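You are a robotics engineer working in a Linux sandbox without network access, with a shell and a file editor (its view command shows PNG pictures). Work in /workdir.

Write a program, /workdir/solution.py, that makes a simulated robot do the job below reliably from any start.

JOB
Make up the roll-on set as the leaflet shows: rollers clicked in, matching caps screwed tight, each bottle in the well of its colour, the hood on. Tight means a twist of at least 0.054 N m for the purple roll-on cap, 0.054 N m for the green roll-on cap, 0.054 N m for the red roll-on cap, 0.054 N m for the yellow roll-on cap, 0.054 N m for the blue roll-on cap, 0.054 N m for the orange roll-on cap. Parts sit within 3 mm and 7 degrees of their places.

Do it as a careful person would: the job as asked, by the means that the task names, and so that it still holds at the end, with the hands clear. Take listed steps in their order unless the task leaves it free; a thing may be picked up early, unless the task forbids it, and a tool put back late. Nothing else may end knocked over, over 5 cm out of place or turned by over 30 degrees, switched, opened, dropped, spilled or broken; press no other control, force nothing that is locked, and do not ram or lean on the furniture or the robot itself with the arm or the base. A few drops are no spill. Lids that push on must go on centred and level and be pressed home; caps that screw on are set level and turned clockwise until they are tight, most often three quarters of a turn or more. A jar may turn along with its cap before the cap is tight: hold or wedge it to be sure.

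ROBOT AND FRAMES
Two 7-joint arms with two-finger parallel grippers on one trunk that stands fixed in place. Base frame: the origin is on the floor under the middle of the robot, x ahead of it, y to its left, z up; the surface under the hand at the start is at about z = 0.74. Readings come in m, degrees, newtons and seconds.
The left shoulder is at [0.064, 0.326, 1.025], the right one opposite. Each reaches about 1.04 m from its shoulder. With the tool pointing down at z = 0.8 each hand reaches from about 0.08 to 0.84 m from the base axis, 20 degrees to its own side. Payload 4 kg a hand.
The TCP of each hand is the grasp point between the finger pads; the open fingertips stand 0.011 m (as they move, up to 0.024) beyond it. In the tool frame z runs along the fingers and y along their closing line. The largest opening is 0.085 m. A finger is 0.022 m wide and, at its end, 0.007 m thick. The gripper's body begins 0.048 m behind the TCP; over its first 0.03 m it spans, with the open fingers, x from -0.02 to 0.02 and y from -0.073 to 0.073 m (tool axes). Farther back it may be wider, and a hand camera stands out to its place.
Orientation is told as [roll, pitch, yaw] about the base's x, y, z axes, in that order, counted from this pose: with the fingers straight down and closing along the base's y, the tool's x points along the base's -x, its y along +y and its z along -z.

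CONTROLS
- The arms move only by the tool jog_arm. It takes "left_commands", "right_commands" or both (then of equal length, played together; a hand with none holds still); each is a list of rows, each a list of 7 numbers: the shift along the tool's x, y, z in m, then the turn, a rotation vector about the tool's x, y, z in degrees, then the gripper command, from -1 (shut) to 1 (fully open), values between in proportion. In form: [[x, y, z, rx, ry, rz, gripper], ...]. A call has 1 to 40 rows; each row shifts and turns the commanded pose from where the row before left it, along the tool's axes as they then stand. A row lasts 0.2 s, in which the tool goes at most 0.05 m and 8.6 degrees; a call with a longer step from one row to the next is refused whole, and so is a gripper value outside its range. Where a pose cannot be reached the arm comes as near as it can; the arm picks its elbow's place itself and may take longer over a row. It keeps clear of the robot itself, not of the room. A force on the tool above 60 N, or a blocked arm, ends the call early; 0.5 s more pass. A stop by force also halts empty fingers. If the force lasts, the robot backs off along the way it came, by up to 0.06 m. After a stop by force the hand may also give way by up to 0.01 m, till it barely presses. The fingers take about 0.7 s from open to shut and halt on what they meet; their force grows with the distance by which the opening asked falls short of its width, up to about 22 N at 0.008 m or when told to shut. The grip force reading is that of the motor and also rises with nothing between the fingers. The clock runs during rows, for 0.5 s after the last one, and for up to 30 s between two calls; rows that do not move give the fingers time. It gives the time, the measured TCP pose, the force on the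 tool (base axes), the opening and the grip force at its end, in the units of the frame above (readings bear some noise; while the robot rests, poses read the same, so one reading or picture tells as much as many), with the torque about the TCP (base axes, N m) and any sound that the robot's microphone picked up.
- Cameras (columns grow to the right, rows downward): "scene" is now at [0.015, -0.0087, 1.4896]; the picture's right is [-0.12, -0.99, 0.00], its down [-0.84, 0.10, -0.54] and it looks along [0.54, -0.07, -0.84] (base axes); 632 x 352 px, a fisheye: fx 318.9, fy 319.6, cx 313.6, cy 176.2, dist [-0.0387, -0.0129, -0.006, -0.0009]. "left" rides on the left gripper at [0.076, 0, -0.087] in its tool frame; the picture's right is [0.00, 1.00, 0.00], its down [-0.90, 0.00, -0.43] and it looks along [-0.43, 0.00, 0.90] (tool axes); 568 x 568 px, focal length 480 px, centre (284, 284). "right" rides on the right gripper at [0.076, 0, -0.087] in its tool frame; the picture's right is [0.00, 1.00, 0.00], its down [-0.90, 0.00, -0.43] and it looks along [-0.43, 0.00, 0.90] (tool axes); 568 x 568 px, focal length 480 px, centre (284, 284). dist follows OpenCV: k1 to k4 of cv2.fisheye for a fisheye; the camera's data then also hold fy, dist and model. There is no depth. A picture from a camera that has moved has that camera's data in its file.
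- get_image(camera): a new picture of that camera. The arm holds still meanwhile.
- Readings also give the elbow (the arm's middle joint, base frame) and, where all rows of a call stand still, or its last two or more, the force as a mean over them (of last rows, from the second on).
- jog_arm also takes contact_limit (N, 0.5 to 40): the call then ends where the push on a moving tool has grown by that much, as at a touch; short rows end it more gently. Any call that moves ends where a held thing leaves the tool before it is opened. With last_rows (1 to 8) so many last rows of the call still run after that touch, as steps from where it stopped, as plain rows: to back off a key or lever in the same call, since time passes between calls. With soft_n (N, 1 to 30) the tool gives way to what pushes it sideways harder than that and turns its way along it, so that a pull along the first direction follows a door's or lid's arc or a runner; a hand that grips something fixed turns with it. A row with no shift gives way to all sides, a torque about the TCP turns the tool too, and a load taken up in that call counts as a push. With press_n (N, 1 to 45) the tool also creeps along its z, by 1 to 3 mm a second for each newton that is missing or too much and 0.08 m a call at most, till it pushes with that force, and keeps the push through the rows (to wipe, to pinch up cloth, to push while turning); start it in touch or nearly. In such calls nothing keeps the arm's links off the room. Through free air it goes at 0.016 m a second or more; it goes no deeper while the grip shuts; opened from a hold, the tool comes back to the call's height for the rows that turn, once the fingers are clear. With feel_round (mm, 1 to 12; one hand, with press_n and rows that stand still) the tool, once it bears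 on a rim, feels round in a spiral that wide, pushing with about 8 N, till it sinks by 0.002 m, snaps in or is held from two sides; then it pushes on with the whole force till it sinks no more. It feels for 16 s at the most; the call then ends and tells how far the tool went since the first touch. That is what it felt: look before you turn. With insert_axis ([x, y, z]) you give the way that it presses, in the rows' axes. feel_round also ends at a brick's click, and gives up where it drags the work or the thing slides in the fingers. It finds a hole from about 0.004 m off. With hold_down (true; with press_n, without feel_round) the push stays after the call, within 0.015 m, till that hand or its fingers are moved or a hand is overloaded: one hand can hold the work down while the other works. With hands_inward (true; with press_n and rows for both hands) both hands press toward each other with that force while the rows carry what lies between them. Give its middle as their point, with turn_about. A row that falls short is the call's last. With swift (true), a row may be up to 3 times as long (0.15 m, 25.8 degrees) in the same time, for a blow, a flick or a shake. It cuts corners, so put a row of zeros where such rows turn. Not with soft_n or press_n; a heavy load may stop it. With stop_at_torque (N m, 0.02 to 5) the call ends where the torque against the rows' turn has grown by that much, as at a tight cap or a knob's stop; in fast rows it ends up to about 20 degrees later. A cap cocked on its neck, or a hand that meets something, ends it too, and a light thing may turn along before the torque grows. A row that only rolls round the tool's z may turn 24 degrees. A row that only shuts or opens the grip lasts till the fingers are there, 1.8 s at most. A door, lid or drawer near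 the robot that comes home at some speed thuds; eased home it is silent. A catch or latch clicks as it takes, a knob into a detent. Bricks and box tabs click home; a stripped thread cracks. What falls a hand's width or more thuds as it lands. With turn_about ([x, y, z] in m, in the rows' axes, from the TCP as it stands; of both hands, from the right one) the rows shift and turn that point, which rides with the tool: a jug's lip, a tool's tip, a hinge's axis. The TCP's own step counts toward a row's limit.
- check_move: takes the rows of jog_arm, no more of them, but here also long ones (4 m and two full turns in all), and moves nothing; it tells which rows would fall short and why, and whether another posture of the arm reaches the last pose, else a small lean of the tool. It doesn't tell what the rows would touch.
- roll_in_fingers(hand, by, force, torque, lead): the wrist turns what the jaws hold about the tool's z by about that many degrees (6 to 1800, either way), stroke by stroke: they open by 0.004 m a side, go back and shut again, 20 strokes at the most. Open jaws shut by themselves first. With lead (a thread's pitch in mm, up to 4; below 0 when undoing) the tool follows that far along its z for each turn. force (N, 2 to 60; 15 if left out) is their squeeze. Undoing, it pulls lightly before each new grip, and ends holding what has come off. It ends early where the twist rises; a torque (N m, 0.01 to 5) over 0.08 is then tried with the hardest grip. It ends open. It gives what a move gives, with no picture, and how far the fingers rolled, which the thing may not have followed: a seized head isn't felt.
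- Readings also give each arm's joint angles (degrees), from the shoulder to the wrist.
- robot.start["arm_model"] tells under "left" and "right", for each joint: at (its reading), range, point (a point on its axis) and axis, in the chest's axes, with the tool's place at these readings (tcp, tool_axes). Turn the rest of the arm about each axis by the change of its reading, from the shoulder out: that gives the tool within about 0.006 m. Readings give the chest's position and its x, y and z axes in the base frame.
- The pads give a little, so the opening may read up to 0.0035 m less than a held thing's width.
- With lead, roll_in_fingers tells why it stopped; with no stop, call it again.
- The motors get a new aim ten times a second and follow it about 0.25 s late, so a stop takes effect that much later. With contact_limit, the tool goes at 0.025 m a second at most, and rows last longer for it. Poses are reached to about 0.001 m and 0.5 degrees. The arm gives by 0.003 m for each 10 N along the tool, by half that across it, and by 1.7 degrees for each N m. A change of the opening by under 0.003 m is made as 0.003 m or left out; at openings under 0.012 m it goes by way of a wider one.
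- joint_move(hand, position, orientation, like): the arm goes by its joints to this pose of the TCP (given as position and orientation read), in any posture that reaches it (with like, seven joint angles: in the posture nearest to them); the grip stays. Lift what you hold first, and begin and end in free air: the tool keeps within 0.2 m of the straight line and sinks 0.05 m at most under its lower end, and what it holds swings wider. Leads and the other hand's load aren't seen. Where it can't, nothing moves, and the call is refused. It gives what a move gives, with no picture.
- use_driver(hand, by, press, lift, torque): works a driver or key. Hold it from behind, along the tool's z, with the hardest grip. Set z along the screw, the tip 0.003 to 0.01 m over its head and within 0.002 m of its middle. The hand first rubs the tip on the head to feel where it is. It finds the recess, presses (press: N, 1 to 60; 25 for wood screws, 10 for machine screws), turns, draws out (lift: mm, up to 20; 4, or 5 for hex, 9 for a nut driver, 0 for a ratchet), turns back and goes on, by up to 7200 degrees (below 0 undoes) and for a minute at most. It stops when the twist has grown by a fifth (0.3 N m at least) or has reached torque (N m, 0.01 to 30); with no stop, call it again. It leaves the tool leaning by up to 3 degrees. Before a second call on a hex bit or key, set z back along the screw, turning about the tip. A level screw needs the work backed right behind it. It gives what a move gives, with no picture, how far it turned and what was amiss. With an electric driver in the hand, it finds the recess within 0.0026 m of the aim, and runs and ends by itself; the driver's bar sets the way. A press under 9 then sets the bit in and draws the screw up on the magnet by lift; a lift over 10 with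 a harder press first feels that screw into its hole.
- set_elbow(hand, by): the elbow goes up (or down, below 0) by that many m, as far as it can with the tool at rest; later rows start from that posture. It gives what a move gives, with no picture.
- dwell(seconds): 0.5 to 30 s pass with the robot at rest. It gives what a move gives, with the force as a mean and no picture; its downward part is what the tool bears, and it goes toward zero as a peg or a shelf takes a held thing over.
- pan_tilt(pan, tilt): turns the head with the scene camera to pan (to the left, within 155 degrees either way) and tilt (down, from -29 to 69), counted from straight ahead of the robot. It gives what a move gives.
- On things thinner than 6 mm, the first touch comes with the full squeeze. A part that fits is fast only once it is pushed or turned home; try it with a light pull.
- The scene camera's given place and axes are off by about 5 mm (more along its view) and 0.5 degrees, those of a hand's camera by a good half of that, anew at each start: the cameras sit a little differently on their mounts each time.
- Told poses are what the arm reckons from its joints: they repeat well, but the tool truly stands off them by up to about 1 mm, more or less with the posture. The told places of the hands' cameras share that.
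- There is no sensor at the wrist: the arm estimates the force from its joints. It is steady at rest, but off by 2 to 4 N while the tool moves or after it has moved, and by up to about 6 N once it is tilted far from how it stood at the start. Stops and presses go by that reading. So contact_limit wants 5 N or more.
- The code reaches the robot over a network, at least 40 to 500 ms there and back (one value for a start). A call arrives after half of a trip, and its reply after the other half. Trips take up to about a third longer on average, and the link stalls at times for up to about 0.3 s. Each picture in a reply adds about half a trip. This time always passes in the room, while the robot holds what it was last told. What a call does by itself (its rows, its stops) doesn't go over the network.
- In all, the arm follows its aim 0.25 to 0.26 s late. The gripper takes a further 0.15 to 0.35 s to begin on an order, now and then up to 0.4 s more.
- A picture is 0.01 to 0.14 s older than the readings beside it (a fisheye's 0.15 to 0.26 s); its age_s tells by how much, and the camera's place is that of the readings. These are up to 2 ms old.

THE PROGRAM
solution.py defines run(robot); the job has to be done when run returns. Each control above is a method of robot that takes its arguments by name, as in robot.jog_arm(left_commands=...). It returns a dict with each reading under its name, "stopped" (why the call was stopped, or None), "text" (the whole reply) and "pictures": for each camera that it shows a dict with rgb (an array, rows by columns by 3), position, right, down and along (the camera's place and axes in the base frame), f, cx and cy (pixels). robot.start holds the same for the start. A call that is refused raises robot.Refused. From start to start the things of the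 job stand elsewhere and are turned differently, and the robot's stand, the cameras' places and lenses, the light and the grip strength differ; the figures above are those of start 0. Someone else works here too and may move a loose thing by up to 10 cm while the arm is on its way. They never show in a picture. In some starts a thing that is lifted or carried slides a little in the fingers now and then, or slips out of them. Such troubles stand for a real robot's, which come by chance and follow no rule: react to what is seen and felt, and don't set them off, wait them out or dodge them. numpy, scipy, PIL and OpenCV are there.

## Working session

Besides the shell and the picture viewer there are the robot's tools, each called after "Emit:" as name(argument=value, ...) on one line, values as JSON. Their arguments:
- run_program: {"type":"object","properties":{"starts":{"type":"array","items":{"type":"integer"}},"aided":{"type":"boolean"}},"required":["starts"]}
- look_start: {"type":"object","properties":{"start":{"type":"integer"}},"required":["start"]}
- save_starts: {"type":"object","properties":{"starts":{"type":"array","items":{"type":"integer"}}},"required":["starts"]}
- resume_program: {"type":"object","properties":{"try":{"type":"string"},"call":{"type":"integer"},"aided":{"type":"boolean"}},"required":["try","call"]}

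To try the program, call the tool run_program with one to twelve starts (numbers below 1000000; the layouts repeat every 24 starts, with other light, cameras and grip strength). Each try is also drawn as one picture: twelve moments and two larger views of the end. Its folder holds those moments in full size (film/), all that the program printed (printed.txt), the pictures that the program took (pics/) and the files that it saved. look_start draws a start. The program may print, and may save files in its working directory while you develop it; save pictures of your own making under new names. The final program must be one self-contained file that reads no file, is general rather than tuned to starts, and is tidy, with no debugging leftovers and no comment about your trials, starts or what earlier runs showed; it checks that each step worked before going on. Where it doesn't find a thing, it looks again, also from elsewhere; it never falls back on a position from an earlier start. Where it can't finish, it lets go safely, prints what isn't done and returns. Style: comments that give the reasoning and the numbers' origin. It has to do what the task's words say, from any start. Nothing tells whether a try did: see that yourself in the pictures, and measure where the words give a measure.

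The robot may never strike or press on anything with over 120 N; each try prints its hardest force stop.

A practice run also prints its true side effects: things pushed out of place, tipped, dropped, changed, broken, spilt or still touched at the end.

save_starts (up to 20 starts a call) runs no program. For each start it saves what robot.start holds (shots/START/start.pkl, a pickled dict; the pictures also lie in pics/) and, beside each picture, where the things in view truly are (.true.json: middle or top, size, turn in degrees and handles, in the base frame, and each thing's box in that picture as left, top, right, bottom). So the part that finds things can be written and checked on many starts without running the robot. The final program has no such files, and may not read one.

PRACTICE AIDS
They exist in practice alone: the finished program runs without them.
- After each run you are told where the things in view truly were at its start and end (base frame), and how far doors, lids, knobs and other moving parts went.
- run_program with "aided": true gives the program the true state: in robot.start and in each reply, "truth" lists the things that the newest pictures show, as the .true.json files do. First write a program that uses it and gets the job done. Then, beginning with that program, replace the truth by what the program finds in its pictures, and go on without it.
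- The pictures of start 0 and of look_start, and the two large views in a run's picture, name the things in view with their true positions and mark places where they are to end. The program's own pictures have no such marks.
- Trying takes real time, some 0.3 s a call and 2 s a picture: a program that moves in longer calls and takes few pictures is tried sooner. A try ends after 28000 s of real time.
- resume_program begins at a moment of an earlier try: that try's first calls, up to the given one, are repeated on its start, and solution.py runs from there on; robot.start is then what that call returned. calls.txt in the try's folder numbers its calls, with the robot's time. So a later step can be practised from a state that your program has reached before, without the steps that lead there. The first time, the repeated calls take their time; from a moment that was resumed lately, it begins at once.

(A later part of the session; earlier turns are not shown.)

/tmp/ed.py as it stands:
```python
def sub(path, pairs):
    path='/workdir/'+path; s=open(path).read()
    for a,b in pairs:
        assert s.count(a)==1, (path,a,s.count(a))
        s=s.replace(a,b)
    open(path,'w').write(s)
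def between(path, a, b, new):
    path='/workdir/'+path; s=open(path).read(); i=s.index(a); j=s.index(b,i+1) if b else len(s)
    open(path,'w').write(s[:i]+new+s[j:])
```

View /tmp/m.png

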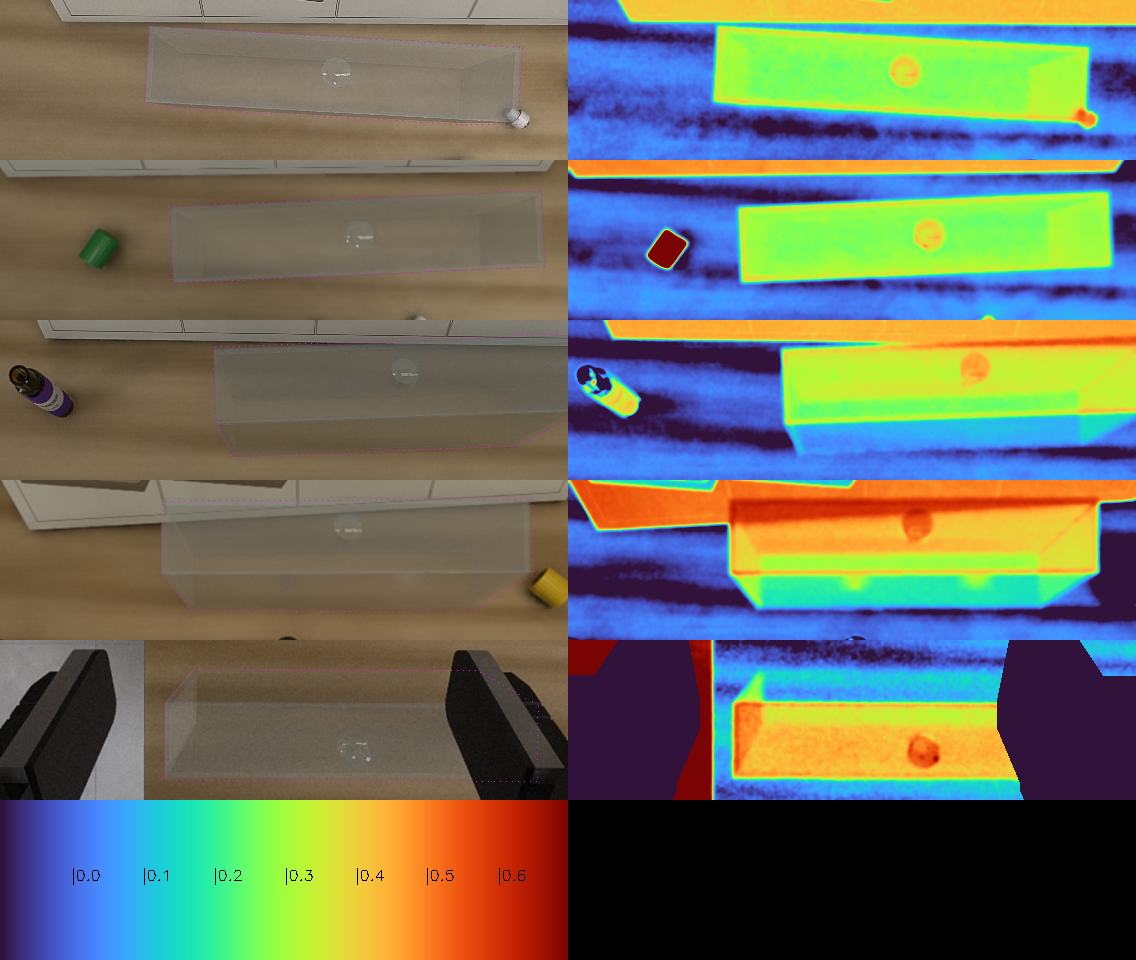

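```bash
cd /workdir && wc -l src/*.py && cat /tmp/e10.py && cat src/30_vision.py
```

```text
   44 src/00_head.py
  213 src/10_geometry.py
  108 src/20_room.py
  554 src/30_vision.py
  317 src/40_arm.py
  152 src/50_plan.py
  567 src/60_job.py
 1955 total
exec(open('/tmp/ed.py').read())
sub('src/30_vision.py',[("""    "hood": [box_points((HOOD[0], HOOD[1], 0.0)) + UP * HOOD[2]],
""","""    "hood": [box_points(HOOD)],
"""),
("""        # The hood's top greys the wood by about 0.3; paper is at 0.41 or more.
""","""        # A wall of the hood greys the wood by 0.2 and its top by 0.3; two of them, or paper, are at 0.41 or more.
"""),
("np.clip(tint / 0.3, -0.2, 1.0)","np.clip(tint / 0.2, -0.2, 1.0)"),
("""    image = mean_of(grid.layers(views, cue, TABLE + height, others), 0)
""","""    # The wood under the hood shows through just one pane, wherever it is seen from.
    image = mean_of(grid.layers(views, cue, TABLE + height * (kind != "hood"), others), 0)
""")])
# ---------------------------------------------------------------- pictures

# Log green/red and log blue/red of each colour, less those of the table's wood.
HUES = {"purple": (-0.3, 0.64), "green": (0.83, 0.4), "red": (-0.86, -0.72), "yellow": (-0.03, -1.06),
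        "blue": (0.58, 1.46), "orange": (-0.43, -1.06), "white": (0.14, 0.37)}


class Camera:
    """A hand camera: its lens, its place on the hand, and how it sees the table's wood."""

    def __init__(self, mount, picture):
        self.mount = mount
        self.focal = picture["f"]
        # The told centre counts from a pixel's corner, OpenCV from its middle.
        self.centre = np.array([picture["cx"], picture["cy"]]) - 0.5
        self.size = picture["rgb"].shape[:2]
        self.wood = None

    def project(self, tool, points):
        seen = (tool @ self.mount).inverse().apply(points)
        return seen[..., :2] / np.maximum(seen[..., 2:], 0.01) * self.focal + self.centre

    def covered(self, tool, solids, rim):
        """The pixels that convex solids cover, and a rim around them."""
        mask = np.zeros(self.size, np.uint8)
        for points in solids:
            pixels = np.clip(self.project(tool, points), -5000, 5000)
            cv2.fillConvexPoly(mask, cv2.convexHull(np.round(pixels).astype(np.int32)), 1)
        return cv2.dilate(mask, np.ones((2 * rim + 1, 2 * rim + 1), np.uint8)) > 0

    def blind(self, opening, load=None):
        """The pixels behind the fingers and what they hold. The rim of 10 allows for the links' rough shape."""
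        solids = [lattice(*box, 1.0) for box in finger_boxes(opening)]
        return self.covered(Pose([0, 0, 0]), solids + ([] if load is None else [load]), 10)


def sample(image, pixels):
    """The image's values at the pixels; NaN outside it."""
    flat = pixels.reshape(-1, 2).astype(np.float32)
    count = len(flat)
    flat = np.resize(flat, (count // 1000 + 1, 1000, 2)) if count else np.zeros((1, 1, 2), np.float32)
    values = cv2.remap(image, flat[..., 0], flat[..., 1], cv2.INTER_LINEAR,
                       borderMode=cv2.BORDER_CONSTANT, borderValue=(np.nan,) * 4)
    return values.reshape(-1, *image.shape[2:])[:count].reshape(pixels.shape[:-1] + image.shape[2:])


def ramp(values, zero, one):
    return np.clip((values - zero) / (one - zero), 0, 1)


def mean_of(values, axis=None, empty=np.nan):
    """The mean of the values that are not NaN."""
    count = np.isfinite(values).sum(axis)
    return np.where(count > 0, np.nansum(values, axis) / np.maximum(count, 1), empty)


def likeness(tone, colour):
    """How much a tone, counted from the wood's, is like a colour: 1 for the colour itself, 0 for wood and other colours."""
    bright, green, blue = np.moveaxis(tone, -1, 0)
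    hue = np.array(HUES[colour])
    along = (green * hue[0] + blue * hue[1]) / (hue @ hue)
    aside = (green * hue[1] - blue * hue[0]) / np.linalg.norm(hue)
    # Warm light from the table moves purple and green across their hue, and the others only along it.
    spread = 0.33 if colour in ("purple", "green") else 0.17
    like = np.clip(along, 0, 1) * np.exp(-(aside / (0.06 + spread * np.hypot(green, blue))) ** 2)
    # White lies on the way from wood to blue, and differs from the black holders by brightness.
    return like * ramp(along, 2.2, 1.6) * ramp(bright, -0.5, -0.2) if colour == "white" else like


class View:
    """A picture as logarithms of brightness, green/red and blue/red, each less that of the table's wood.
    That takes out the light's strength and colour, and a shadow changes the first of them alone."""

    def __init__(self, rgb, camera, tool, blind=False):
        self.camera, self.tool = camera, tool
        smooth = cv2.GaussianBlur(rgb.astype(np.float32), (0, 0), 0.8) + 6
        log = np.log(smooth)
        self.tone = np.dstack([np.log(smooth.mean(2)), log[..., 1] - log[..., 0], log[..., 2] - log[..., 0]])
        self.tone[blind] = np.nan
        self.cues = {}

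    @property
    def eye(self):
        return (self.tool @ self.camera.mount).p

    def project(self, points):
        return self.camera.project(self.tool, points)

    def cue(self, name):
        """The last three are kept, which bounds the memory that a survey takes."""
        image = self.cues.pop(name) if name in self.cues else self.work_out(name).astype(np.float32)
        self.cues = dict([*self.cues.items(), (name, image)][-3:])
        return image

    def at(self, name, points):
        if name in HUES:
            return likeness(sample(self.tone, self.project(points)) - self.camera.wood, name)
        return sample(self.cue(name), self.project(points))

    def work_out(self, name):
        """An image that is about 1 on things of one kind, 0 on wood and NaN where nothing can be told."""
        if name in HUES:
            return likeness(self.tone - self.camera.wood, name)
        bright, green, blue = np.moveaxis(self.tone - self.camera.wood, 2, 0)
        if name == "shade":
            return 1 - np.exp(bright)
        if name == "bare":
            return ramp(np.hypot(green * 2, blue), 0.24, 0.2) * ramp(bright, -1.3, -1.2)
        if name == "black":
            return ramp(np.hypot(green - HUES["white"][0], blue - HUES["white"][1]), 0.2, 0.15) * ramp(bright, -0.15, -0.2)
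        # A wall of the hood greys the wood by 0.2 and its top by 0.3; two of them, or paper, are at 0.41 or more.
        tint = cv2.GaussianBlur(blue + green, (0, 0), 1.0)
        if name == "tint":
            return np.clip(tint / 0.2, -0.2, 1.0)
        if name == "glazed":
            return ramp(tint, 0.1, 0.22) * ramp(tint, 0.42, 0.36)
        # Brightness is counted from the lighter wood nearby, since the arms cast wide, soft shadows.
        small = cv2.resize(np.nan_to_num(np.minimum(bright, 0.3)), None, fx=0.125, fy=0.125)
        around = cv2.GaussianBlur(ndimage.percentile_filter(small, 65, 21), (0, 0), 4)
        dark = cv2.resize(around, bright.shape[::-1]) - bright
        if name == "dark":
            return dark
        if name == "solid":
            return np.maximum(ramp(np.hypot(green * 2, blue), 0.12, 0.42), ramp(dark, 0.2, 0.7))
        if name == "walnut":
            # The plinth is 0.5 darker and 0.1 redder than the table; its recess's walls are to count no more.
            return (ramp(dark, 0.0, 0.6) + ramp(cv2.GaussianBlur(green, (0, 0), 0.8), 0.0, -0.12)) / 2
        if name == "dark wood":
            return ramp(dark, 0.0, 0.6) * ramp(np.hypot(green * 2, blue), 0.48, 0.36)
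        raise KeyError(name)


# ---------------------------------------------------------------- outlines

# Each shape is a list of convex solids in the thing's own axes.
SHAPES = {
    "bottle": [lathe((0, 9.3), (1, 10), (48.5, 10), (51, 8.6), (52.5, 6.7)), lathe((52, 6.5), (62, 6.5))],
    "roller": [lathe((0, 6.65), (8, 6.65), (9.5, 5.2)), lathe((-7, 3.6), (-6, 4.4), (0, 4.4))],
    "cap": [lathe((0, 9.8), (24.3, 9.8), (25, 9.1))],
    "block": [ring(WELL_RADIUS, BLOCK[2]) + [x, 0, 0] for x in WELL_STEPS],
    "plinth": [box_points((PLINTH[0] - 0.001, PLINTH[1] - 0.0007, PLINTH[2] - 0.0005))],
    "hood": [box_points(HOOD)],
}
WELL = [ring(WELL_RADIUS, WELL_DEPTH)]
NECK = [lathe((47.5, 10), (48.5, 10), (51, 8.6), (52.5, 6.7)), SHAPES["bottle"][1]]
# The rubber pads of the open fingers, in tool axes: 22 x 37 mm, 1.6 mm thick, the tips' corners rounded by 5 mm.
PAD_EDGE = np.r_[ring(0.0049, 0, 24)[:7, :2] + [0.006, 0.0061], [[0.0109, -0.0263]]]
PADS = [np.array([[0.0004 + x * flip, y * side, z] for x, z in PAD_EDGE for flip in (1, -1) for y in (0.0425, 0.0441)])
        for side in (1, -1)]
CUES = {"bottle": "solid", "roller": "white", "block": "dark", "plinth": "walnut", "hood": "tint"}


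def outline(view, shape, pose):
    """Points on the shape's outline (own axes), every 3 pixels, and the outward normals in the picture."""
    hulls = []
    for solid in shape:
        pixels = view.project(pose.apply(solid)).astype(np.float32)
        order = cv2.convexHull(pixels, returnPoints=False, clockwise=False)[:, 0]
        hulls.append((pixels[order], solid[order]))
    points, normals = [], []
    for pixels, corners in hulls:
        sides = np.roll(pixels, -1, 0) - pixels
        lengths = np.linalg.norm(sides, axis=1) + 1e-9
        starts = np.r_[0, np.cumsum(lengths)]
        ticks = np.arange(0, starts[-1], max(3, starts[-1] / 400))
        side = np.searchsorted(starts, ticks, "right") - 1
        share = ((ticks - starts[side]) / lengths[side])[:, None]
        normal = np.c_[sides[side, 1], -sides[side, 0]] / lengths[side, None]
        outside = pixels[side] + share * sides[side] + normal
        keep = np.ones(len(ticks), bool)
        for other, _ in hulls:
            if other is not pixels:
                edge = np.roll(other, -1, 0) - other
                facing = np.c_[edge[:, 1], -edge[:, 0]] / (np.linalg.norm(edge, axis=1)[:, None] + 1e-9)
                keep &= (outside @ facing.T - (other * facing).sum(1)).max(1) > 1
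        points.append((corners[side] + share * (np.roll(corners, -1, 0) - corners)[side])[keep])
        normals.append(normal[keep])
    return np.vstack(points), np.vstack(normals)


def uncovered(view, cue, things):
    """The cue, less what the things cover. The hood covers nothing."""
    solids = [thing.pose.apply(thing.points()) for thing in things if thing.kind != "hood"]
    return np.where(view.camera.covered(view.tool, solids, 3), np.float32(np.nan), view.cue(cue))


class Sighting:
    """One shape, sought by one cue in several views. What other things cover is left out."""

    def __init__(self, views, shape, cue, others=()):
        self.shape = shape
        corners = np.vstack(shape)
        self.middle = (corners.min(0) + corners.max(0)) / 2
        self.long_axis = np.ptp(corners, axis=0).argmax()
        self.layers = [(view, uncovered(view, cue, others)) for view in views]

    def profiles(self, pose, offsets):
        """The cue across the outline, at these offsets (pixels, outward)."""
        for view, image in self.layers:
            points, normals = outline(view, self.shape, pose)
            pixels = view.project(pose.apply(points))
            yield view, points, normals, pixels, sample(image, pixels[:, None] + normals[:, None] * offsets[:, None])

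    def contrast(self, pose):
        """How much stronger the cue is just inside the outline than just outside.
        It counts for less where few points are seen, or where only a part of the shape's length fits."""
        found = np.vstack([np.zeros((0, 2))] + [
            np.c_[points[:, self.long_axis], values[:, 0] - values[:, 1]]
            for _, points, _, _, values in self.profiles(pose, np.array([-2.5, 2.5]))])
        along, steps = found[np.isfinite(found[:, 1])].T
        if not len(steps):
            return 0.0
        sixth = np.digitize(along, np.linspace(along.min(), along.max(), 7)[1:-1])
        means = ndimage.mean(steps, sixth, np.unique(sixth))
        return float((means.mean() - means.std() / 2) * len(steps) / (len(steps) + 10))

    def moved(self, pose, shift, spin):
        pivot, R = pose.apply(self.middle), turn("z", spin)
        return Pose(pivot + shift + R @ (pose.p - pivot), R @ pose.R)

    def settle(self, pose, shift, spin):
        """The best of all poses within a level shift and a spin. The root keeps a few strong edges from winning."""
        spans = np.diag([shift, shift, spin])
        trials = lattice((-1, 1), (-1, 1), (-1, 1), 0.17)
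        offsets = np.arange(-40, 40.1, 0.5)
        votes = -1e-6 * abs(trials).sum(1)
        for view, points, normals, pixels, values in self.profiles(pose, offsets):
            fall = np.sqrt(np.fmax(0, -ndimage.gaussian_filter1d(values, 2.4, axis=1, order=1, truncate=2)))
            motion = [((view.project(self.moved(pose, [x, y, 0], a).apply(points)) - pixels) * normals).sum(1)
                      for x, y, a in spans]
            index = np.clip(np.rint((trials @ motion - offsets[0]) * 2), 0, len(offsets) - 1).astype(int)
            votes += fall[np.arange(len(points)), index].sum(1)
        x, y, a = trials[votes.argmax()] @ spans
        return self.moved(pose, [x, y, 0], a)

    def edges(self, pose, reach):
        """For each outline point, the steepest fall of the cue within reach (pixels)."""
        offsets = np.arange(-reach - 1.5, reach + 1.51, 0.25)
        found = []
        for view, points, normals, pixels, values in self.profiles(pose, offsets):
            seen = np.isfinite(values).all(1)
            if seen.sum() >= 8:
                fall = -ndimage.gaussian_filter1d(values[seen], 3, axis=1, order=1, mode="nearest")[:, 6:-6]
                # A view's points share their errors, so together they count as 50 at the most.
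                weight = ramp(fall.max(1), 0, max(np.percentile(fall.max(1), 70), 1e-6)) * min(1, 50 / seen.sum())
                targets = pixels[seen] + normals[seen] * offsets[6:-6][fall.argmax(1)][:, None]
                found.append((view, points[seen], normals[seen], targets, weight))
        return found

    def solve(self, place, spread, reaches):
        """The parameters, all zero at first, for which place() puts the outline on the edges.
        Spread is how far each may be off. One more parameter takes up the edge's shift by blur."""
        spread = np.r_[spread, 0.5]
        x = np.zeros(len(spread))
        for reach in reaches:
            edges = self.edges(place((x * spread)[:-1]), reach)
            if not edges:
                break

            def misfit(trial):
                pose = place((trial * spread)[:-1])
                return trial[-1] * spread[-1] + np.concatenate([
                    ((view.project(pose.apply(points)) - targets) * normals).sum(1)
                    for view, points, normals, targets, _ in edges])

            errors = misfit(x)
            slopes = np.array([misfit(x + 0.01 * way) - errors for way in np.eye(len(x))]) / 0.01
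            step = np.zeros(len(x))
            for _ in range(6):
                weights = np.concatenate([edge[4] for edge in edges]) / (1 + ((errors + step @ slopes) * 3 / reach) ** 2)
< truncated lines 292-309 >
....vstack(tones), 0)
    hand, told = Pose([0, 0, 0]), camera.mount
    sighting = Sighting([View(np.mean([rgb for rgb, _ in shots], 0), camera, hand)], PADS, "shade")
    for spin, reaches in ((0.0, (40, 30, 20, 12, 8)), (1.0, (6, 4, 2, 2, 2))):
        def place(x, first=camera.mount):
            camera.mount = Pose([0, 0, 0], Rotation.from_rotvec(x[3:], degrees=True).as_matrix()) @ (first + x[:3])
            return hand

        place(sighting.solve(place, [0.005] * 3 + [spin] * 3, reaches))
    if np.linalg.norm(camera.mount.p - told.p) > 0.015:
        print("a camera does not make out its fingers; its told place is used")
        camera.mount = told


# ---------------------------------------------------------------- finding things

class Map:
    """A grid over a part of the table, on which the views are laid together."""

    def __init__(self, area, cell):
        self.cell = cell
        self.xs, self.ys = (np.arange(low, high, cell) for low, high in area)
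        self.points = np.stack(np.meshgrid(self.xs, self.ys, [0.0], indexing="ij"), -1)[:, :, 0]

    def lay(self, view, image, height):
        """The view's image as it falls on a level plane at this height."""
        seen, camera = (view.tool @ view.camera.mount).inverse(), view.camera
        lens = np.array([[camera.focal, 0, camera.centre[0]], [0, camera.focal, camera.centre[1]], UP])
        plane = np.c_[seen.R[:, 1] * self.cell, seen.R[:, 0] * self.cell, seen.apply(self.points[0, 0] + UP * height)]
        return cv2.warpPerspective(image, lens @ plane, (len(self.ys), len(self.xs)),
                                   flags=cv2.INTER_LINEAR | cv2.WARP_INVERSE_MAP, borderValue=np.nan)

    def layers(self, views, cue, height, others=()):
        return np.array([self.lay(view, uncovered(view, cue, others), height) for view in views])

    def offsets(self, radius):
        ticks = np.arange(-round(radius / self.cell), round(radius / self.cell) + 1) * self.cell
        return np.meshgrid(ticks, ticks, indexing="ij")

    @staticmethod
    def stand_out(image, inner, outer):
        """The mean under one template less that under another, where enough of both is seen."""
        means = []
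        for template in (inner, outer):
            kernel = template.astype(np.float32) / template.sum()
            seen = cv2.filter2D(np.isfinite(image).astype(np.float32), -1, kernel, borderType=cv2.BORDER_CONSTANT)
            total = cv2.filter2D(np.nan_to_num(image).astype(np.float32), -1, kernel, borderType=cv2.BORDER_CONSTANT)
            means.append(np.where(seen > (0.6 if template is inner else 0.25), total / np.maximum(seen, 0.1), np.nan))
        return means[0] - means[1]

    def peaks(self, score, apart, least, count):
        score = np.nan_to_num(score)
        tops = np.argwhere((score == ndimage.maximum_filter(score, round(2 * apart / self.cell))) & (score > least))
        return sorted(map(tuple, tops), key=lambda cell: -score[cell])[:count]

    def spots(self, views, cue, height, radius, gap, others):
        """Places where the cue fills a disc but not the ring at the gap's distance around it."""
        away = np.hypot(*self.offsets(gap + 0.004))
        disc, rim = away <= radius, (away >= gap) & (away <= gap + 0.004)
        score = self.stand_out(mean_of(self.layers(views, cue, height, others), 0), disc, rim)
        return [self.points[cell] for cell in self.peaks(score, 0.012, 0.15, 30)]


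def facing(views, point, count=3):
    """The views that show a point, the nearest first."""
    seen = [view for view in views if np.isfinite(sample(view.tone, view.project(point + ring(0.012, 0, 6)))).all()]
    return sorted(seen, key=lambda view: np.linalg.norm(view.eye - point))[:count]


def find_box(views, kind, others):
    """Matches for the plinth, the block or the hood, each with its score."""
    length, width, height = BOXES[kind]
    grid = Map(AREA, VOXEL)
    cue = {"plinth": "dark wood", "block": "dark", "hood": "glazed"}[kind]
    # The wood under the hood shows through just one pane, wherever it is seen from.
    image = mean_of(grid.layers(views, cue, TABLE + height * (kind != "hood"), others), 0)
    table = table_cells(views)
    image[~table] = np.nan
    dx, dy = grid.offsets(length / 2 + 0.02)
    yaws, scores = np.arange(-180, 0, 3.0), []
    for yaw in yaws:
        c, s, _ = level_way(yaw)
        u, v = abs(dx * c + dy * s) - length / 2, abs(dy * c - dx * s) - width / 2
        inner = (u < 0) & (v < 0)
        rim = (u < 0.012) & (v < 0.012) & ~inner
        if kind == "plinth":
            # Its edge alone is still seen when the block is in it.
            inner &= (u > -0.01) | (v > -0.01)
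        if kind == "block":
            to_well = np.hypot(abs(u[..., None] + length / 2 - WELL_STEPS[3:]).min(-1), v + width / 2)
            score = grid.stand_out(image, to_well < WELL_RADIUS - 0.002, inner & (to_well > WELL_RADIUS + 0.001))
        else:
            score = grid.stand_out(image, inner, rim) + grid.stand_out(image, inner & (u > -0.02), rim & (v < 0))
        scores.append(np.nan_to_num(score) * table)
    scores = np.array(scores)
    found = []
    for cell in grid.peaks(scores.max(0), 0.02, 0.3, 4):
        sighting = Sighting(facing(views, grid.points[cell] + UP * (TABLE + height), 4), SHAPES[kind], CUES[kind], others)
        pose = standing(*grid.points[cell][:2], TABLE, yaws[scores[(slice(None),) + cell].argmax()])
        pose = sighting.refine(sighting.settle(pose, 0.01, 4.0), 0.004, 1.5)
        found.append((Thing(kind, pose), (sighting.contrast(pose) + scores.max(0)[cell]) / 2))
    return found


def resting_poses(kind, point):
    """The ways in which a round part can rest with its middle over a point: on its side, and upright."""
    radius, low, high = ROUND[kind]
    middle = (low + high) / 2
    poses = [lying(*(point - level_way(h) * middle)[:2], TABLE + radius, h) for h in range(0, 360, 20)]
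    return poses, standing(*point[:2], TABLE - low)


def label_colour(views, bottle):
    """The colour of a bottle's two coloured bands, and how fully the views show it there."""
    votes, total = np.zeros(len(COLOURS)), 1.0
    normals = ring(1.0, 0, 24) @ bottle.pose.R.T
    for view, height in itertools.product(views, (0.008, 0.011, 0.014, 0.038, 0.041, 0.044)):
        points = bottle.pose.apply(ring(ROUND["bottle"][0], height, 24))
        sight = view.eye - points
        frontal = np.maximum(0, (sight * normals).sum(1) / np.linalg.norm(sight, axis=1) - 0.2)
        shown = np.array([view.at(colour, points) for colour in COLOURS])
        votes += np.nansum(shown * frontal, 1)
        total += frontal[np.isfinite(shown[0])].sum()
    return COLOURS[votes.argmax()], votes.max() / total


def read_block(views, block):
    """Turns the block's pose so that its labels are on its -y side, and gives each colour's well along its x."""
    poses = [block.pose, block.pose @ Pose([0, 0, 0], turn("z", 180))]
    votes = np.zeros((2, len(COLOURS), len(WELL_STEPS)))
    label = lattice((-0.007, 0.007), (-BLOCK[1] / 2, -BLOCK[1] / 2), (0.017, 0.023), 0.003)
    for (side, pose), view in itertools.product(enumerate(poses), views):
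        sight = view.eye - pose.apply(label[0])
        frontal = max(0, -sight @ pose.R[:, 1] / np.linalg.norm(sight) - 0.15)
        points = pose.apply(label + np.outer(WELL_STEPS, [1, 0, 0])[:, None])
        votes[side] += [mean_of(view.at(colour, points), 1, 0.0) * frontal for colour in COLOURS]
    side = votes.max(2).min(1).argmax()
    wells = votes[side].argmax(1)
    if len(set(wells)) < len(COLOURS) or votes[side].max(1).min() < 0.03:
        raise Trouble("the block's labels cannot be read")
    block.pose = poses[side]
    return dict(zip(COLOURS, WELL_STEPS[wells]))


def open_end_lead(views, cap):
    """Above zero if the cap's pose has its ends right; a close, slanting view adds up to about 0.5.
    An open end is darker in its middle than on its rim, and far darker than the cap's side."""
    lead, radius = 0.0, ROUND["cap"][0]
    for view, (height, outward) in itertools.product(views, ((0.0, -1), (ROUND["cap"][2], 1))):
        sight = cap.pose.inverse().apply(view.eye) - UP * height
        frontal = outward * sight[2] / np.linalg.norm(sight) - 0.25
        side = [level_way(heading_of(sight) + a) * radius + UP * (height - outward * 0.006) for a in range(-50, 51, 10)]
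        middle, rim, side = (np.percentile(view.at("dark", cap.pose.apply(np.array(points))), share) for points, share
                             in ((ring(0.0035, height), 75), (ring(0.0082, height), 40), (side, 50)))
        # This sum is 0.6 at the most for a closed end, and 1 at the least for an open one.
        hollow = middle - rim + (middle - side) / 2
        if frontal > 0 and np.isfinite(hollow):
            lead -= outward * frontal * np.clip(hollow - 0.8, -0.3, 0.3) / np.linalg.norm(sight)
    return lead


def turned_over(thing):
    """The thing's pose with its two ends exchanged."""
    return thing.pose @ Pose(UP * sum(ROUND[thing.kind][1:]), turn("x", 180))


def sight_of(views, thing, others):
    cue = thing.colour if thing.kind == "cap" else CUES[thing.kind]
    return Sighting(views, SHAPES[thing.kind], cue, [other for other in others if other is not thing])


def rest_on_table(views, thing, others):
    """Tries every way in which a round part can rest about where it is; gives the best one's contrast."""
    sighting = sight_of(views, thing, others)
    for _ in range(2):
        sides, upright = resting_poses(thing.kind, thing.middle)
        # A roller does not stay on its narrow plug.
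        poses = sorted(sides, key=sighting.contrast)[-3:] + [upright] * (thing.kind != "roller")
        poses = [sighting.settle(pose, 0.005, 12.0) for pose in poses]
        # From above, a short part on its end looks much like one on its side, which is far more likely.
        odds = [1, 1, 1, 1 if thing.kind == "bottle" else 0.8]
        thing.pose = poses[np.argmax([sighting.contrast(pose) * odd for pose, odd in zip(poses, odds)])]
        if sighting.contrast(thing.pose) < 0.12:
            return 0.0
    thing.pose = sighting.refine(thing.pose, 0.002, 12.0)
    if thing.kind == "cap" and open_end_lead(views, thing) < 0:
        thing.pose = turned_over(thing)
    return sighting.contrast(thing.pose)


def find_round(views, kind, colour, others, count):
    """Matches for a bottle, a roller or one colour's cap, each with its score."""
    grid = Map(AREA, 0.002)
    radius, low, high = ROUND[kind]
    small = [other for other in others if other.kind in ROUND]
    searches = [(radius, radius * 0.75, (high - low) * 0.6, count + 4)]
    if kind == "bottle":
        searches.append((0.05, 0.007, 0.018, count + 8))
    found = []
    for height, disc, gap, most in searches:
        spots = grid.spots(views, colour if kind == "cap" else CUES[kind], TABLE + height, disc, gap, small)
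        spots = [spot + UP * (TABLE + radius) for spot in spots]
        for spot in [spot for spot in spots if all(other.distance(spot[None])[0] > 0.002 for other in others)][:most]:
            thing = Thing(kind, Pose(spot), colour)
            near = facing(views, spot, 4)
            score = rest_on_table(near, thing, others)
            if score > 0:
                # Parts of the set lie free, unlike glints on the other kits and drawings on the leaflets.
                around = ring(0.022, TABLE) + [*thing.middle[:2], 0]
                bare = [sample(uncovered(view, "bare", others + [thing]), view.project(around)) for view in near]
                score *= 0.4 + 0.6 * mean_of(np.array(bare), empty=0.0)
                if kind == "bottle":
                    thing.colour, shown = label_colour(facing(views, thing.middle, 9), thing)
                    score *= ramp(shown, 0.03, 0.15)
                found.append((thing, score))
    return found


def table_cells(views):
    """Which cells of the room's map lie on the table: its bare wood, and all that is behind that."""
    grid = Map(AREA, VOXEL)
    bare = ndimage.binary_opening(mean_of(grid.layers(views, "bare", TABLE), 0, 0.0) > 0.6, iterations=2)
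    labels, _ = ndimage.label(bare)
    cells = np.argwhere(labels == np.bincount(labels[bare]).argmax())[:, ::-1]
    table = np.zeros(bare.shape, np.uint8)
    cv2.fillConvexPoly(table, cv2.convexHull(np.r_[cells, cells + [0, len(grid.xs)]].astype(np.int32)), 1)
    return table > 0


def carved(views, things):
    """Level by level from the table up, the cells that may be filled: a ray that ends on bare wood,
    or on one of the things, met nothing else."""
    grid = Map(AREA, VOXEL)
    parts = [thing.pose.apply(thing.points()) for thing in things]
    free = [np.where(view.camera.covered(view.tool, parts, 6), np.float32(1), view.cue("bare")) for view in views]
    free = [cv2.erode(np.nan_to_num(image), np.ones((5, 5), np.uint8)) for image in free]
    filled = ndimage.binary_erosion(table_cells(views), iterations=2, border_value=1)
    for height in np.arange(0.5, 30) * VOXEL:
        for view, image in zip(views, free):
            filled = filled & ~(grid.lay(view, image, TABLE + height) > 0.5)
        yield filled


def foreign_heights(views, things):
    """How high anything but the set's parts may stand on each cell."""
    grid = Map(AREA, VOXEL)
    levels = list(carved(views, things))
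    seen = ndimage.binary_erosion(np.isfinite(grid.layers(views, "bare", TABLE)).any(0), iterations=2)
    heights = np.sum(levels, 0) * VOXEL * seen
    # Rays pass a wide, flat thing too steeply to show that it is flat. The black roller holder is one.
    black = ndimage.binary_opening(mean_of(grid.layers(views, "black", TABLE + 0.014), 0, 0.0) > 0.6, iterations=2)
    holder = ndimage.binary_dilation(ndimage.binary_fill_holes(black), iterations=3)
    heights[holder] = np.minimum(heights[holder], 0.015)
    # What reaches the map's far edge is a leaflet: 0.27 m high, leaning back from its foot by 20 degrees.
    # Gaps are closed where it shows drawings of wood, and where the hood hides its foot.
    paper = ndimage.grey_opening(levels[0] & ~holder, (3, 15), mode="nearest")
    labels, _ = ndimage.label(ndimage.grey_closing(paper, (11, 1), mode="nearest"))
    leaflets = np.isin(labels, labels[-1]) & (labels > 0)
    hidden = next(carved(views, [thing for thing in things if thing.kind != "hood"]))
    leaflets |= ndimage.grey_closing(leaflets, (1, round(0.3 / VOXEL)), mode="nearest") & hidden
    # The opening has also shaved the corners of one that stands askew.
    leaflets = ndimage.binary_dilation(leaflets, np.ones((3, 1)), 2, levels[0])
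    depth = np.cumsum(np.maximum.accumulate(leaflets, 0), 0) * VOXEL
    # Its first cell is the blur of its foot. Reckoning with 18 degrees leaves a margin that grows with the height.
    return np.where(depth > 0, np.clip((depth - 1.5 * VOXEL) / math.tan(math.radians(18)), 0, 0.27), heights)
```

```bash
cd /workdir && cat src/00_head.py src/10_geometry.py src/20_room.py
```

```text
"""Makes up the roll-on set in the leaflet's order: block, bottles, rollers, caps, hood.

Lengths are in m and angles in degrees. The sizes of the kit's parts were measured in
pictures and between the fingers; their places are always found with the hand cameras.
"""
import collections
import functools
import itertools
import math

import cv2
import numpy as np
from scipy import ndimage
from scipy.spatial import cKDTree
from scipy.spatial.transform import Rotation

TABLE = 0.74
UP = np.array([0.0, 0.0, 1.0])
FULL_OPENING = 0.085

# Length, width and height of the kit's three boxes. The hood's height is without its knob.
PLINTH = (0.236, 0.060, 0.014)
BLOCK = (0.216, 0.038, 0.030)
HOOD = (0.224, 0.046, 0.090)
RECESS_DEPTH = 0.007
KNOB_RADIUS, KNOB_HEIGHT = 0.009, 0.018
WELL_STEPS = (np.arange(6) - 2.5) * 0.035
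WELL_RADIUS, WELL_DEPTH = 0.0115, 0.020

# Heights in the made-up set.
BLOCK_SEAT = TABLE + PLINTH[2] - RECESS_DEPTH
BLOCK_TOP = BLOCK_SEAT + BLOCK[2]
BOTTLE_SEAT = BLOCK_TOP - WELL_DEPTH
BOTTLE_HEIGHT = 0.062
NECK_TOP = BOTTLE_SEAT + BOTTLE_HEIGHT
HOOD_SEAT = TABLE + PLINTH[2]

COLOURS = ("purple", "green", "red", "yellow", "blue", "orange")


class Trouble(Exception):
    """A step did not work; the message says how."""


# ---------------------------------------------------------------- geometry

def turn(axis, degrees):
    return Rotation.from_euler(axis, degrees, degrees=True).as_matrix()


def wrap(degrees):
    return (degrees + 180) % 360 - 180


def level_way(heading):
    return np.array([math.cos(math.radians(heading)), math.sin(math.radians(heading)), 0.0])


def heading_of(vector):
    return math.degrees(math.atan2(vector[1], vector[0]))


class Pose:
    """A place and three axes (the columns of R)."""

    def __init__(self, p, R=np.eye(3)):
        self.p = np.array(p, float)
        self.R = R

    def __matmul__(self, other):
        return Pose(self.p + self.R @ other.p, self.R @ other.R)

    def __add__(self, shift):
        return Pose(self.p + shift, self.R)

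    def inverse(self):
        return Pose(-self.R.T @ self.p, self.R.T)

    def apply(self, points):
        return points @ self.R.T + self.p

    @property
    def yaw(self):
        return heading_of(self.R[:, 0])


def standing(x, y, z, yaw=0.0):
    return Pose([x, y, z], turn("z", yaw))


def lying(x, y, z, heading):
    """A round part on its side; its own z, which is up in the set, points along the heading."""
    return Pose([x, y, z], turn("z", heading) @ turn("y", 90))


def level_motion(before, after):
    """The shift and turn on the table that take one pose to another."""
    R = turn("z", heading_of((after.R @ before.R.T)[:, 0]))
    return Pose((after.p - R @ before.p) * [1, 1, 0], R)


def tool_axes(heading, tilt=0.0, roll=0.0):
    """Tilt 0 points down with the camera toward the heading; tilt 90 is level with the camera on top."""
    return turn("yxz", [-tilt, roll, heading]) @ np.diag([1.0, -1, -1])


# The robot counts its angles from this pose of the tool.
TOOL_ZERO = np.diag([-1.0, 1, -1])
# A frame for the tool in which its closing line is upright: what slides between the pads moves level in it.
SLIDING = Pose([0, 0, 0], turn("x", 90))


def axes_from_angles(angles):
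    return turn("xyz", angles) @ TOOL_ZERO


def angles_from_axes(R):
    """Roll, pitch and yaw; roll is worked out last, so a level tool (pitch 90) is no special case."""
    M = R @ TOOL_ZERO
    yaw = heading_of(M[:, 0])
    pitch = math.degrees(math.atan2(-M[2, 0], math.hypot(M[0, 0], M[1, 0])))
    rest = (turn("z", yaw) @ turn("y", pitch)).T @ M
    return [math.degrees(math.atan2(rest[2, 1], rest[1, 1])), pitch, yaw]


def ring(radius, height=0.0, count=32):
    a = np.linspace(0, 2 * np.pi, count, endpoint=False)
    return np.c_[radius * np.cos(a), radius * np.sin(a), np.full(count, height)]


def lathe(*profile):
    """Points on a round solid, from (height, radius) pairs in mm."""
    return np.vstack([ring(r / 1000, h / 1000) for h, r in profile])


def lattice(xs, ys, zs, pitch):
    """Points that fill a box, its corners included."""
    ticks = [np.linspace(a, b, int(math.ceil(abs(b - a) / pitch)) + 1) for a, b in (xs, ys, zs)]
    return np.array(list(itertools.product(*ticks)))


def box_points(size, pitch=1.0):
    return lattice((-size[0] / 2, size[0] / 2), (-size[1] / 2, size[1] / 2), (0, size[2]), pitch)


class Chain:
    """An arm as shoulder, elbow and wrist. That is within a centimetre of the real one:
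    enough to choose postures and to check paths."""

    def __init__(self, start, name):
        model = start["arm_model"][name]
        point, axis, tcp = np.array(model["point"]), np.array(model["axis"]), np.array(model["tcp"])
        self.shoulder = np.array(start["chest position"]) + [point[0, 0], point[0, 1], point[1, 2]]
        links = np.array([UP, point[3] - point[1], point[5] - point[3], tcp - point[5]])
        self.upper, self.fore, self.hand = np.linalg.norm(links[1:], axis=1)
        self.sign = np.ones(7)
        self.sign[::2] = np.sign((links * axis[::2]).sum(1))
        self.limit = np.array(model["range"])[:, 1]
        # 3 mm short of straight leaves the elbow bent by 10 degrees.
        self.reach = self.upper + self.fore - 0.003

    def forward(self, joints):
        """Elbows, wrists, TCPs and tool axes for rows of joint angles."""
        a = np.atleast_2d(joints) * self.sign
        first = turn("ZY", a[:, :2])
        second = first @ turn("ZY", a[:, 2:4])
        third = second @ turn("ZYZ", a[:, 4:])
        elbow = self.shoulder + self.upper * first[:, :, 2]
        wrist = elbow + self.fore * second[:, :, 2]
        return elbow, wrist, wrist + self.hand * third[:, :, 2], third * [-1, -1, 1]

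    def stretch(self, pose):
        return np.linalg.norm(pose.p - self.hand * pose.R[:, 2] - self.shoulder)

    def postures(self, pose):
        """All joint angles within range that give the pose, with the elbow above the arm's line and off the trunk."""
        span = self.stretch(pose)
        if not 0.27 < span < self.reach:
            return np.zeros((0, 7))
        wrist = pose.p - self.hand * pose.R[:, 2]
        line = (wrist - self.shoulder) / span
        rise = UP - line * line[2]
        rise /= np.linalg.norm(rise)
        foot = (self.upper ** 2 - self.fore ** 2 + span ** 2) / (2 * span)
        swivel = np.radians(np.arange(-60, 61, 2.0))[:, None]
        elbow = self.shoulder + foot * line + math.sqrt(self.upper ** 2 - foot ** 2) * (
            np.cos(swivel) * rise + np.sin(swivel) * np.cross(line, rise))
        upper, fore = (elbow - self.shoulder) / self.upper, (wrist - elbow) / self.fore
        hinge = np.cross(upper, fore)
        hinge /= np.linalg.norm(hinge, axis=1)[:, None]
        a1 = np.arctan2(upper[:, 1], upper[:, 0])
        across = np.c_[-np.sin(a1), np.cos(a1), 0 * a1]
        a3 = np.arctan2((np.cross(across, hinge) * upper).sum(1), (across * hinge).sum(1))
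        arm = np.c_[a1, np.arccos(upper[:, 2]), a3, np.arccos((upper * fore).sum(1))]
        M = np.stack([np.cross(hinge, fore), hinge, fore], 1) @ (pose.R * [-1, -1, 1])
        hand = np.c_[np.arctan2(M[:, 1, 2], M[:, 0, 2]), np.arccos(np.clip(M[:, 2, 2], -1, 1)),
                     np.arctan2(M[:, 2, 1], -M[:, 2, 0])]
        flipped = hand * [1, -1, 1] + [np.pi, 0, np.pi]
        joints = wrap(np.degrees(np.r_[np.c_[arm, hand], np.c_[arm, flipped]]) * self.sign)
        clear = np.tile(self.off_trunk(elbow, wrist, pose.p) > 0.015, 2)
        return joints[clear & (abs(joints) < self.limit - 4).all(1)]

    @staticmethod
    def off_trunk(elbow, wrist, tcp):
        """How far the forearm and the hand keep outside a column that takes in the trunk and the head."""
        limbs = np.array(np.broadcast_arrays(elbow, (elbow + wrist) / 2, wrist, (wrist + tcp) / 2, tcp))
        return np.hypot(limbs[..., 0] + 0.07, limbs[..., 1]).min(0) - 0.135

    def strain(self, joints):
        """How awkward postures are: elbow swung out, forearm twisted, joints near their ends."""
        near_end = np.maximum(0, 18 - (self.limit - abs(joints)))
        return ((joints[..., 2] / 50) ** 2 + (joints[..., 4] / 80) ** 2 + (near_end ** 2).sum(-1) / 50
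                + np.maximum(0, 25 - joints[..., 3]) ** 2 / 100)

    def posture(self, pose, near=None):
        """The easiest posture for the pose, or the one nearest to given angles; None if there is none."""
        joints = self.postures(pose)
        if not len(joints):
            return None
        cost = self.strain(joints) if near is None else ((joints - near) ** 2).sum(1)
        return joints[cost.argmin()]

    def within_reach(self, pose):
        """The pose, leaned toward the shoulder about the TCP as far as the reach asks for."""
        axis = np.cross(pose.R[:, 2], pose.p - self.shoulder)
        axis /= np.linalg.norm(axis)
        for lean in range(60):
            leaned = Pose(pose.p, Rotation.from_rotvec(axis * lean, degrees=True).as_matrix() @ pose.R)
            if self.stretch(leaned) < self.reach - 0.002:
                break
        return leaned


def tip_length(opening):
    """How far the fingertips stand beyond the TCP: they swing on 57 mm links."""
    return 0.0103 + math.sqrt(0.0571 ** 2 - (opening / 2 - 0.0049) ** 2) - 0.043


def finger_boxes(opening):
    """(x, y, z) ranges, in tool axes, of the tip, root and links of both fingers."""
    tip, half = tip_length(opening), opening / 2
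    boxes = [((-0.011, 0.011), (half, half + 0.008), (tip - 0.018, tip)),
             ((-0.0125, 0.0125), (half, half + 0.014), (tip - 0.04, tip - 0.018)),
             ((-0.019, 0.019), (half, half + 0.032), (tip - 0.065, tip - 0.04)),
             ((-0.02, 0.02), (0.0, max(0.064, half + 0.032)), (-0.09, -0.05))]
    return boxes + [(x, (-y[1], -y[0]), z) for x, y, z in boxes]


@functools.lru_cache(64)
def hand_points(opening):
    """The hand from fingertips to wrist joint, with the camera's housing."""
    fingers = [lattice(*box, 0.008 if box[2][1] > -0.005 else 0.016) for box in finger_boxes(opening)]
    body = [ring(0.04 if z > -0.14 else 0.047, z, 12) for z in np.arange(-0.085, -0.35, -0.03)]
    camera = lattice((0.045, 0.095), (-0.047, 0.047), (-0.12, -0.075), 0.025)
    return np.vstack(fingers + body + [camera])


# ---------------------------------------------------------------- what stands on the table

# Round parts: radius, and the ends along their own z. A bottle's origin is its bottom,
# a roller's the shoulder that seats on the neck, a cap's its open end.
ROUND = {"bottle": (0.010, 0.0, BOTTLE_HEIGHT), "roller": (0.00665, -0.007, 0.012), "cap": (0.0098, 0.0, 0.025)}
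BOXES = {"plinth": PLINTH, "block": BLOCK, "hood": HOOD}


class Thing:
    """A part of the set. A box has its origin in the middle of its bottom and x along its length."""

    def __init__(self, kind, pose, colour=None):
        self.kind, self.pose, self.colour = kind, pose, colour
        # How surely it is known which way round the part lies.
        self.lead = 0.0
        # Fitted: in its place in the set. Fast: clicked in or screwed tight.
        self.fitted = self.fast = False
        # For a cap: how far it is screwed down, and whether it has jammed on the way.
        self.sunk, self.cocked = 0.0, False

    def __str__(self):
        return f"{self.colour} {self.kind}" if self.colour else self.kind

    @property
    def middle(self):
        low, high = ROUND[self.kind][1:] if self.kind in ROUND else (0, BOXES[self.kind][2])
        return self.pose.p + self.pose.R[:, 2] * (low + high) / 2

    @property
    def lies(self):
        return abs(self.pose.R[2, 2]) < 0.5

    def points(self):
        """Its skin, in its own axes."""
        if self.kind in BOXES:
            return box_points(BOXES[self.kind], 0.03)
        radius, low, high = ROUND[self.kind]
        return np.vstack([ring(radius, z, 8) for z in np.linspace(low, high, 4)])

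    def distance(self, points):
        own = self.pose.inverse().apply(points)
        if self.kind in ROUND:
            radius, low, high = ROUND[self.kind]
            out = np.c_[np.hypot(own[:, 0], own[:, 1]) - radius, np.maximum(low - own[:, 2], own[:, 2] - high)]
        else:
            half = np.array(BOXES[self.kind]) / 2
            out = abs(own - half * UP) - half
        gap = np.linalg.norm(np.maximum(out, 0), axis=1) + np.minimum(out.max(1), 0)
        if self.kind == "hood":
            knob = np.linalg.norm(own - UP * (HOOD[2] + KNOB_HEIGHT / 2), axis=1) - KNOB_HEIGHT * 0.8
            gap = np.minimum(gap, knob)
        return gap


# The part of the table that is searched and mapped: x range, y range.
AREA = ((0.22, 0.96), (-0.66, 0.54))
VOXEL, LEEWAY = 0.005, 0.002


class Room:
    """The set's parts, and the distance to everything else: leaflets, holders, other kits."""

    def __init__(self):
        self.things = []
        self.foreign = None
        self.table = None
        # The map errs on the safe side by up to a voxel; so much of that is given up.
        self.leeway = LEEWAY

    def all(self, kind, colour=None):
        return [t for t in self.things if t.kind == kind and colour in (None, t.colour)]

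    def one(self, kind, colour=None):
        return next(iter(self.all(kind, colour)), None)

    def fitted(self, kind, colour=None):
        return next((t for t in self.all(kind, colour) if t.fitted), None)

    def move_set(self, motion):
        for thing in self.things:
            if thing.fitted:
                thing.pose = motion @ thing.pose

    def on_table(self, points):
        cells = (points[:, :2] - [AREA[0][0], AREA[1][0]]) / VOXEL
        return ndimage.map_coordinates(self.table.astype(np.uint8), cells.T, order=0).all()

    def set_heights(self, heights):
        """Takes a map of the foreign things' heights over the table, one cell a voxel."""
        filled = heights[:, :, None] > (np.arange(80) + 0.5) * VOXEL
        self.foreign = ndimage.distance_transform_edt(~filled).astype(np.float32) * VOXEL - VOXEL / 2

    def clearance(self, points, skip=()):
        """The least distance from the points to anything but the table top and the things skipped."""
        least = 0.2
        if self.foreign is not None:
            cells = (points - [AREA[0][0], AREA[1][0], TABLE + VOXEL / 2]) / VOXEL
            least = min(least, ndimage.map_coordinates(self.foreign, cells.T, order=1, mode="nearest").min() + self.leeway)
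        low = points[points[:, 2] < TABLE + 0.2]
        if len(low):
            corners = low.min(0), low.max(0)
            for thing in self.things:
                away = np.linalg.norm(thing.middle - np.clip(thing.middle, *corners))
                if thing not in skip and away - (0.04 if thing.kind in ROUND else 0.13) < least:
                    least = min(least, thing.distance(low).min())
        return least
```

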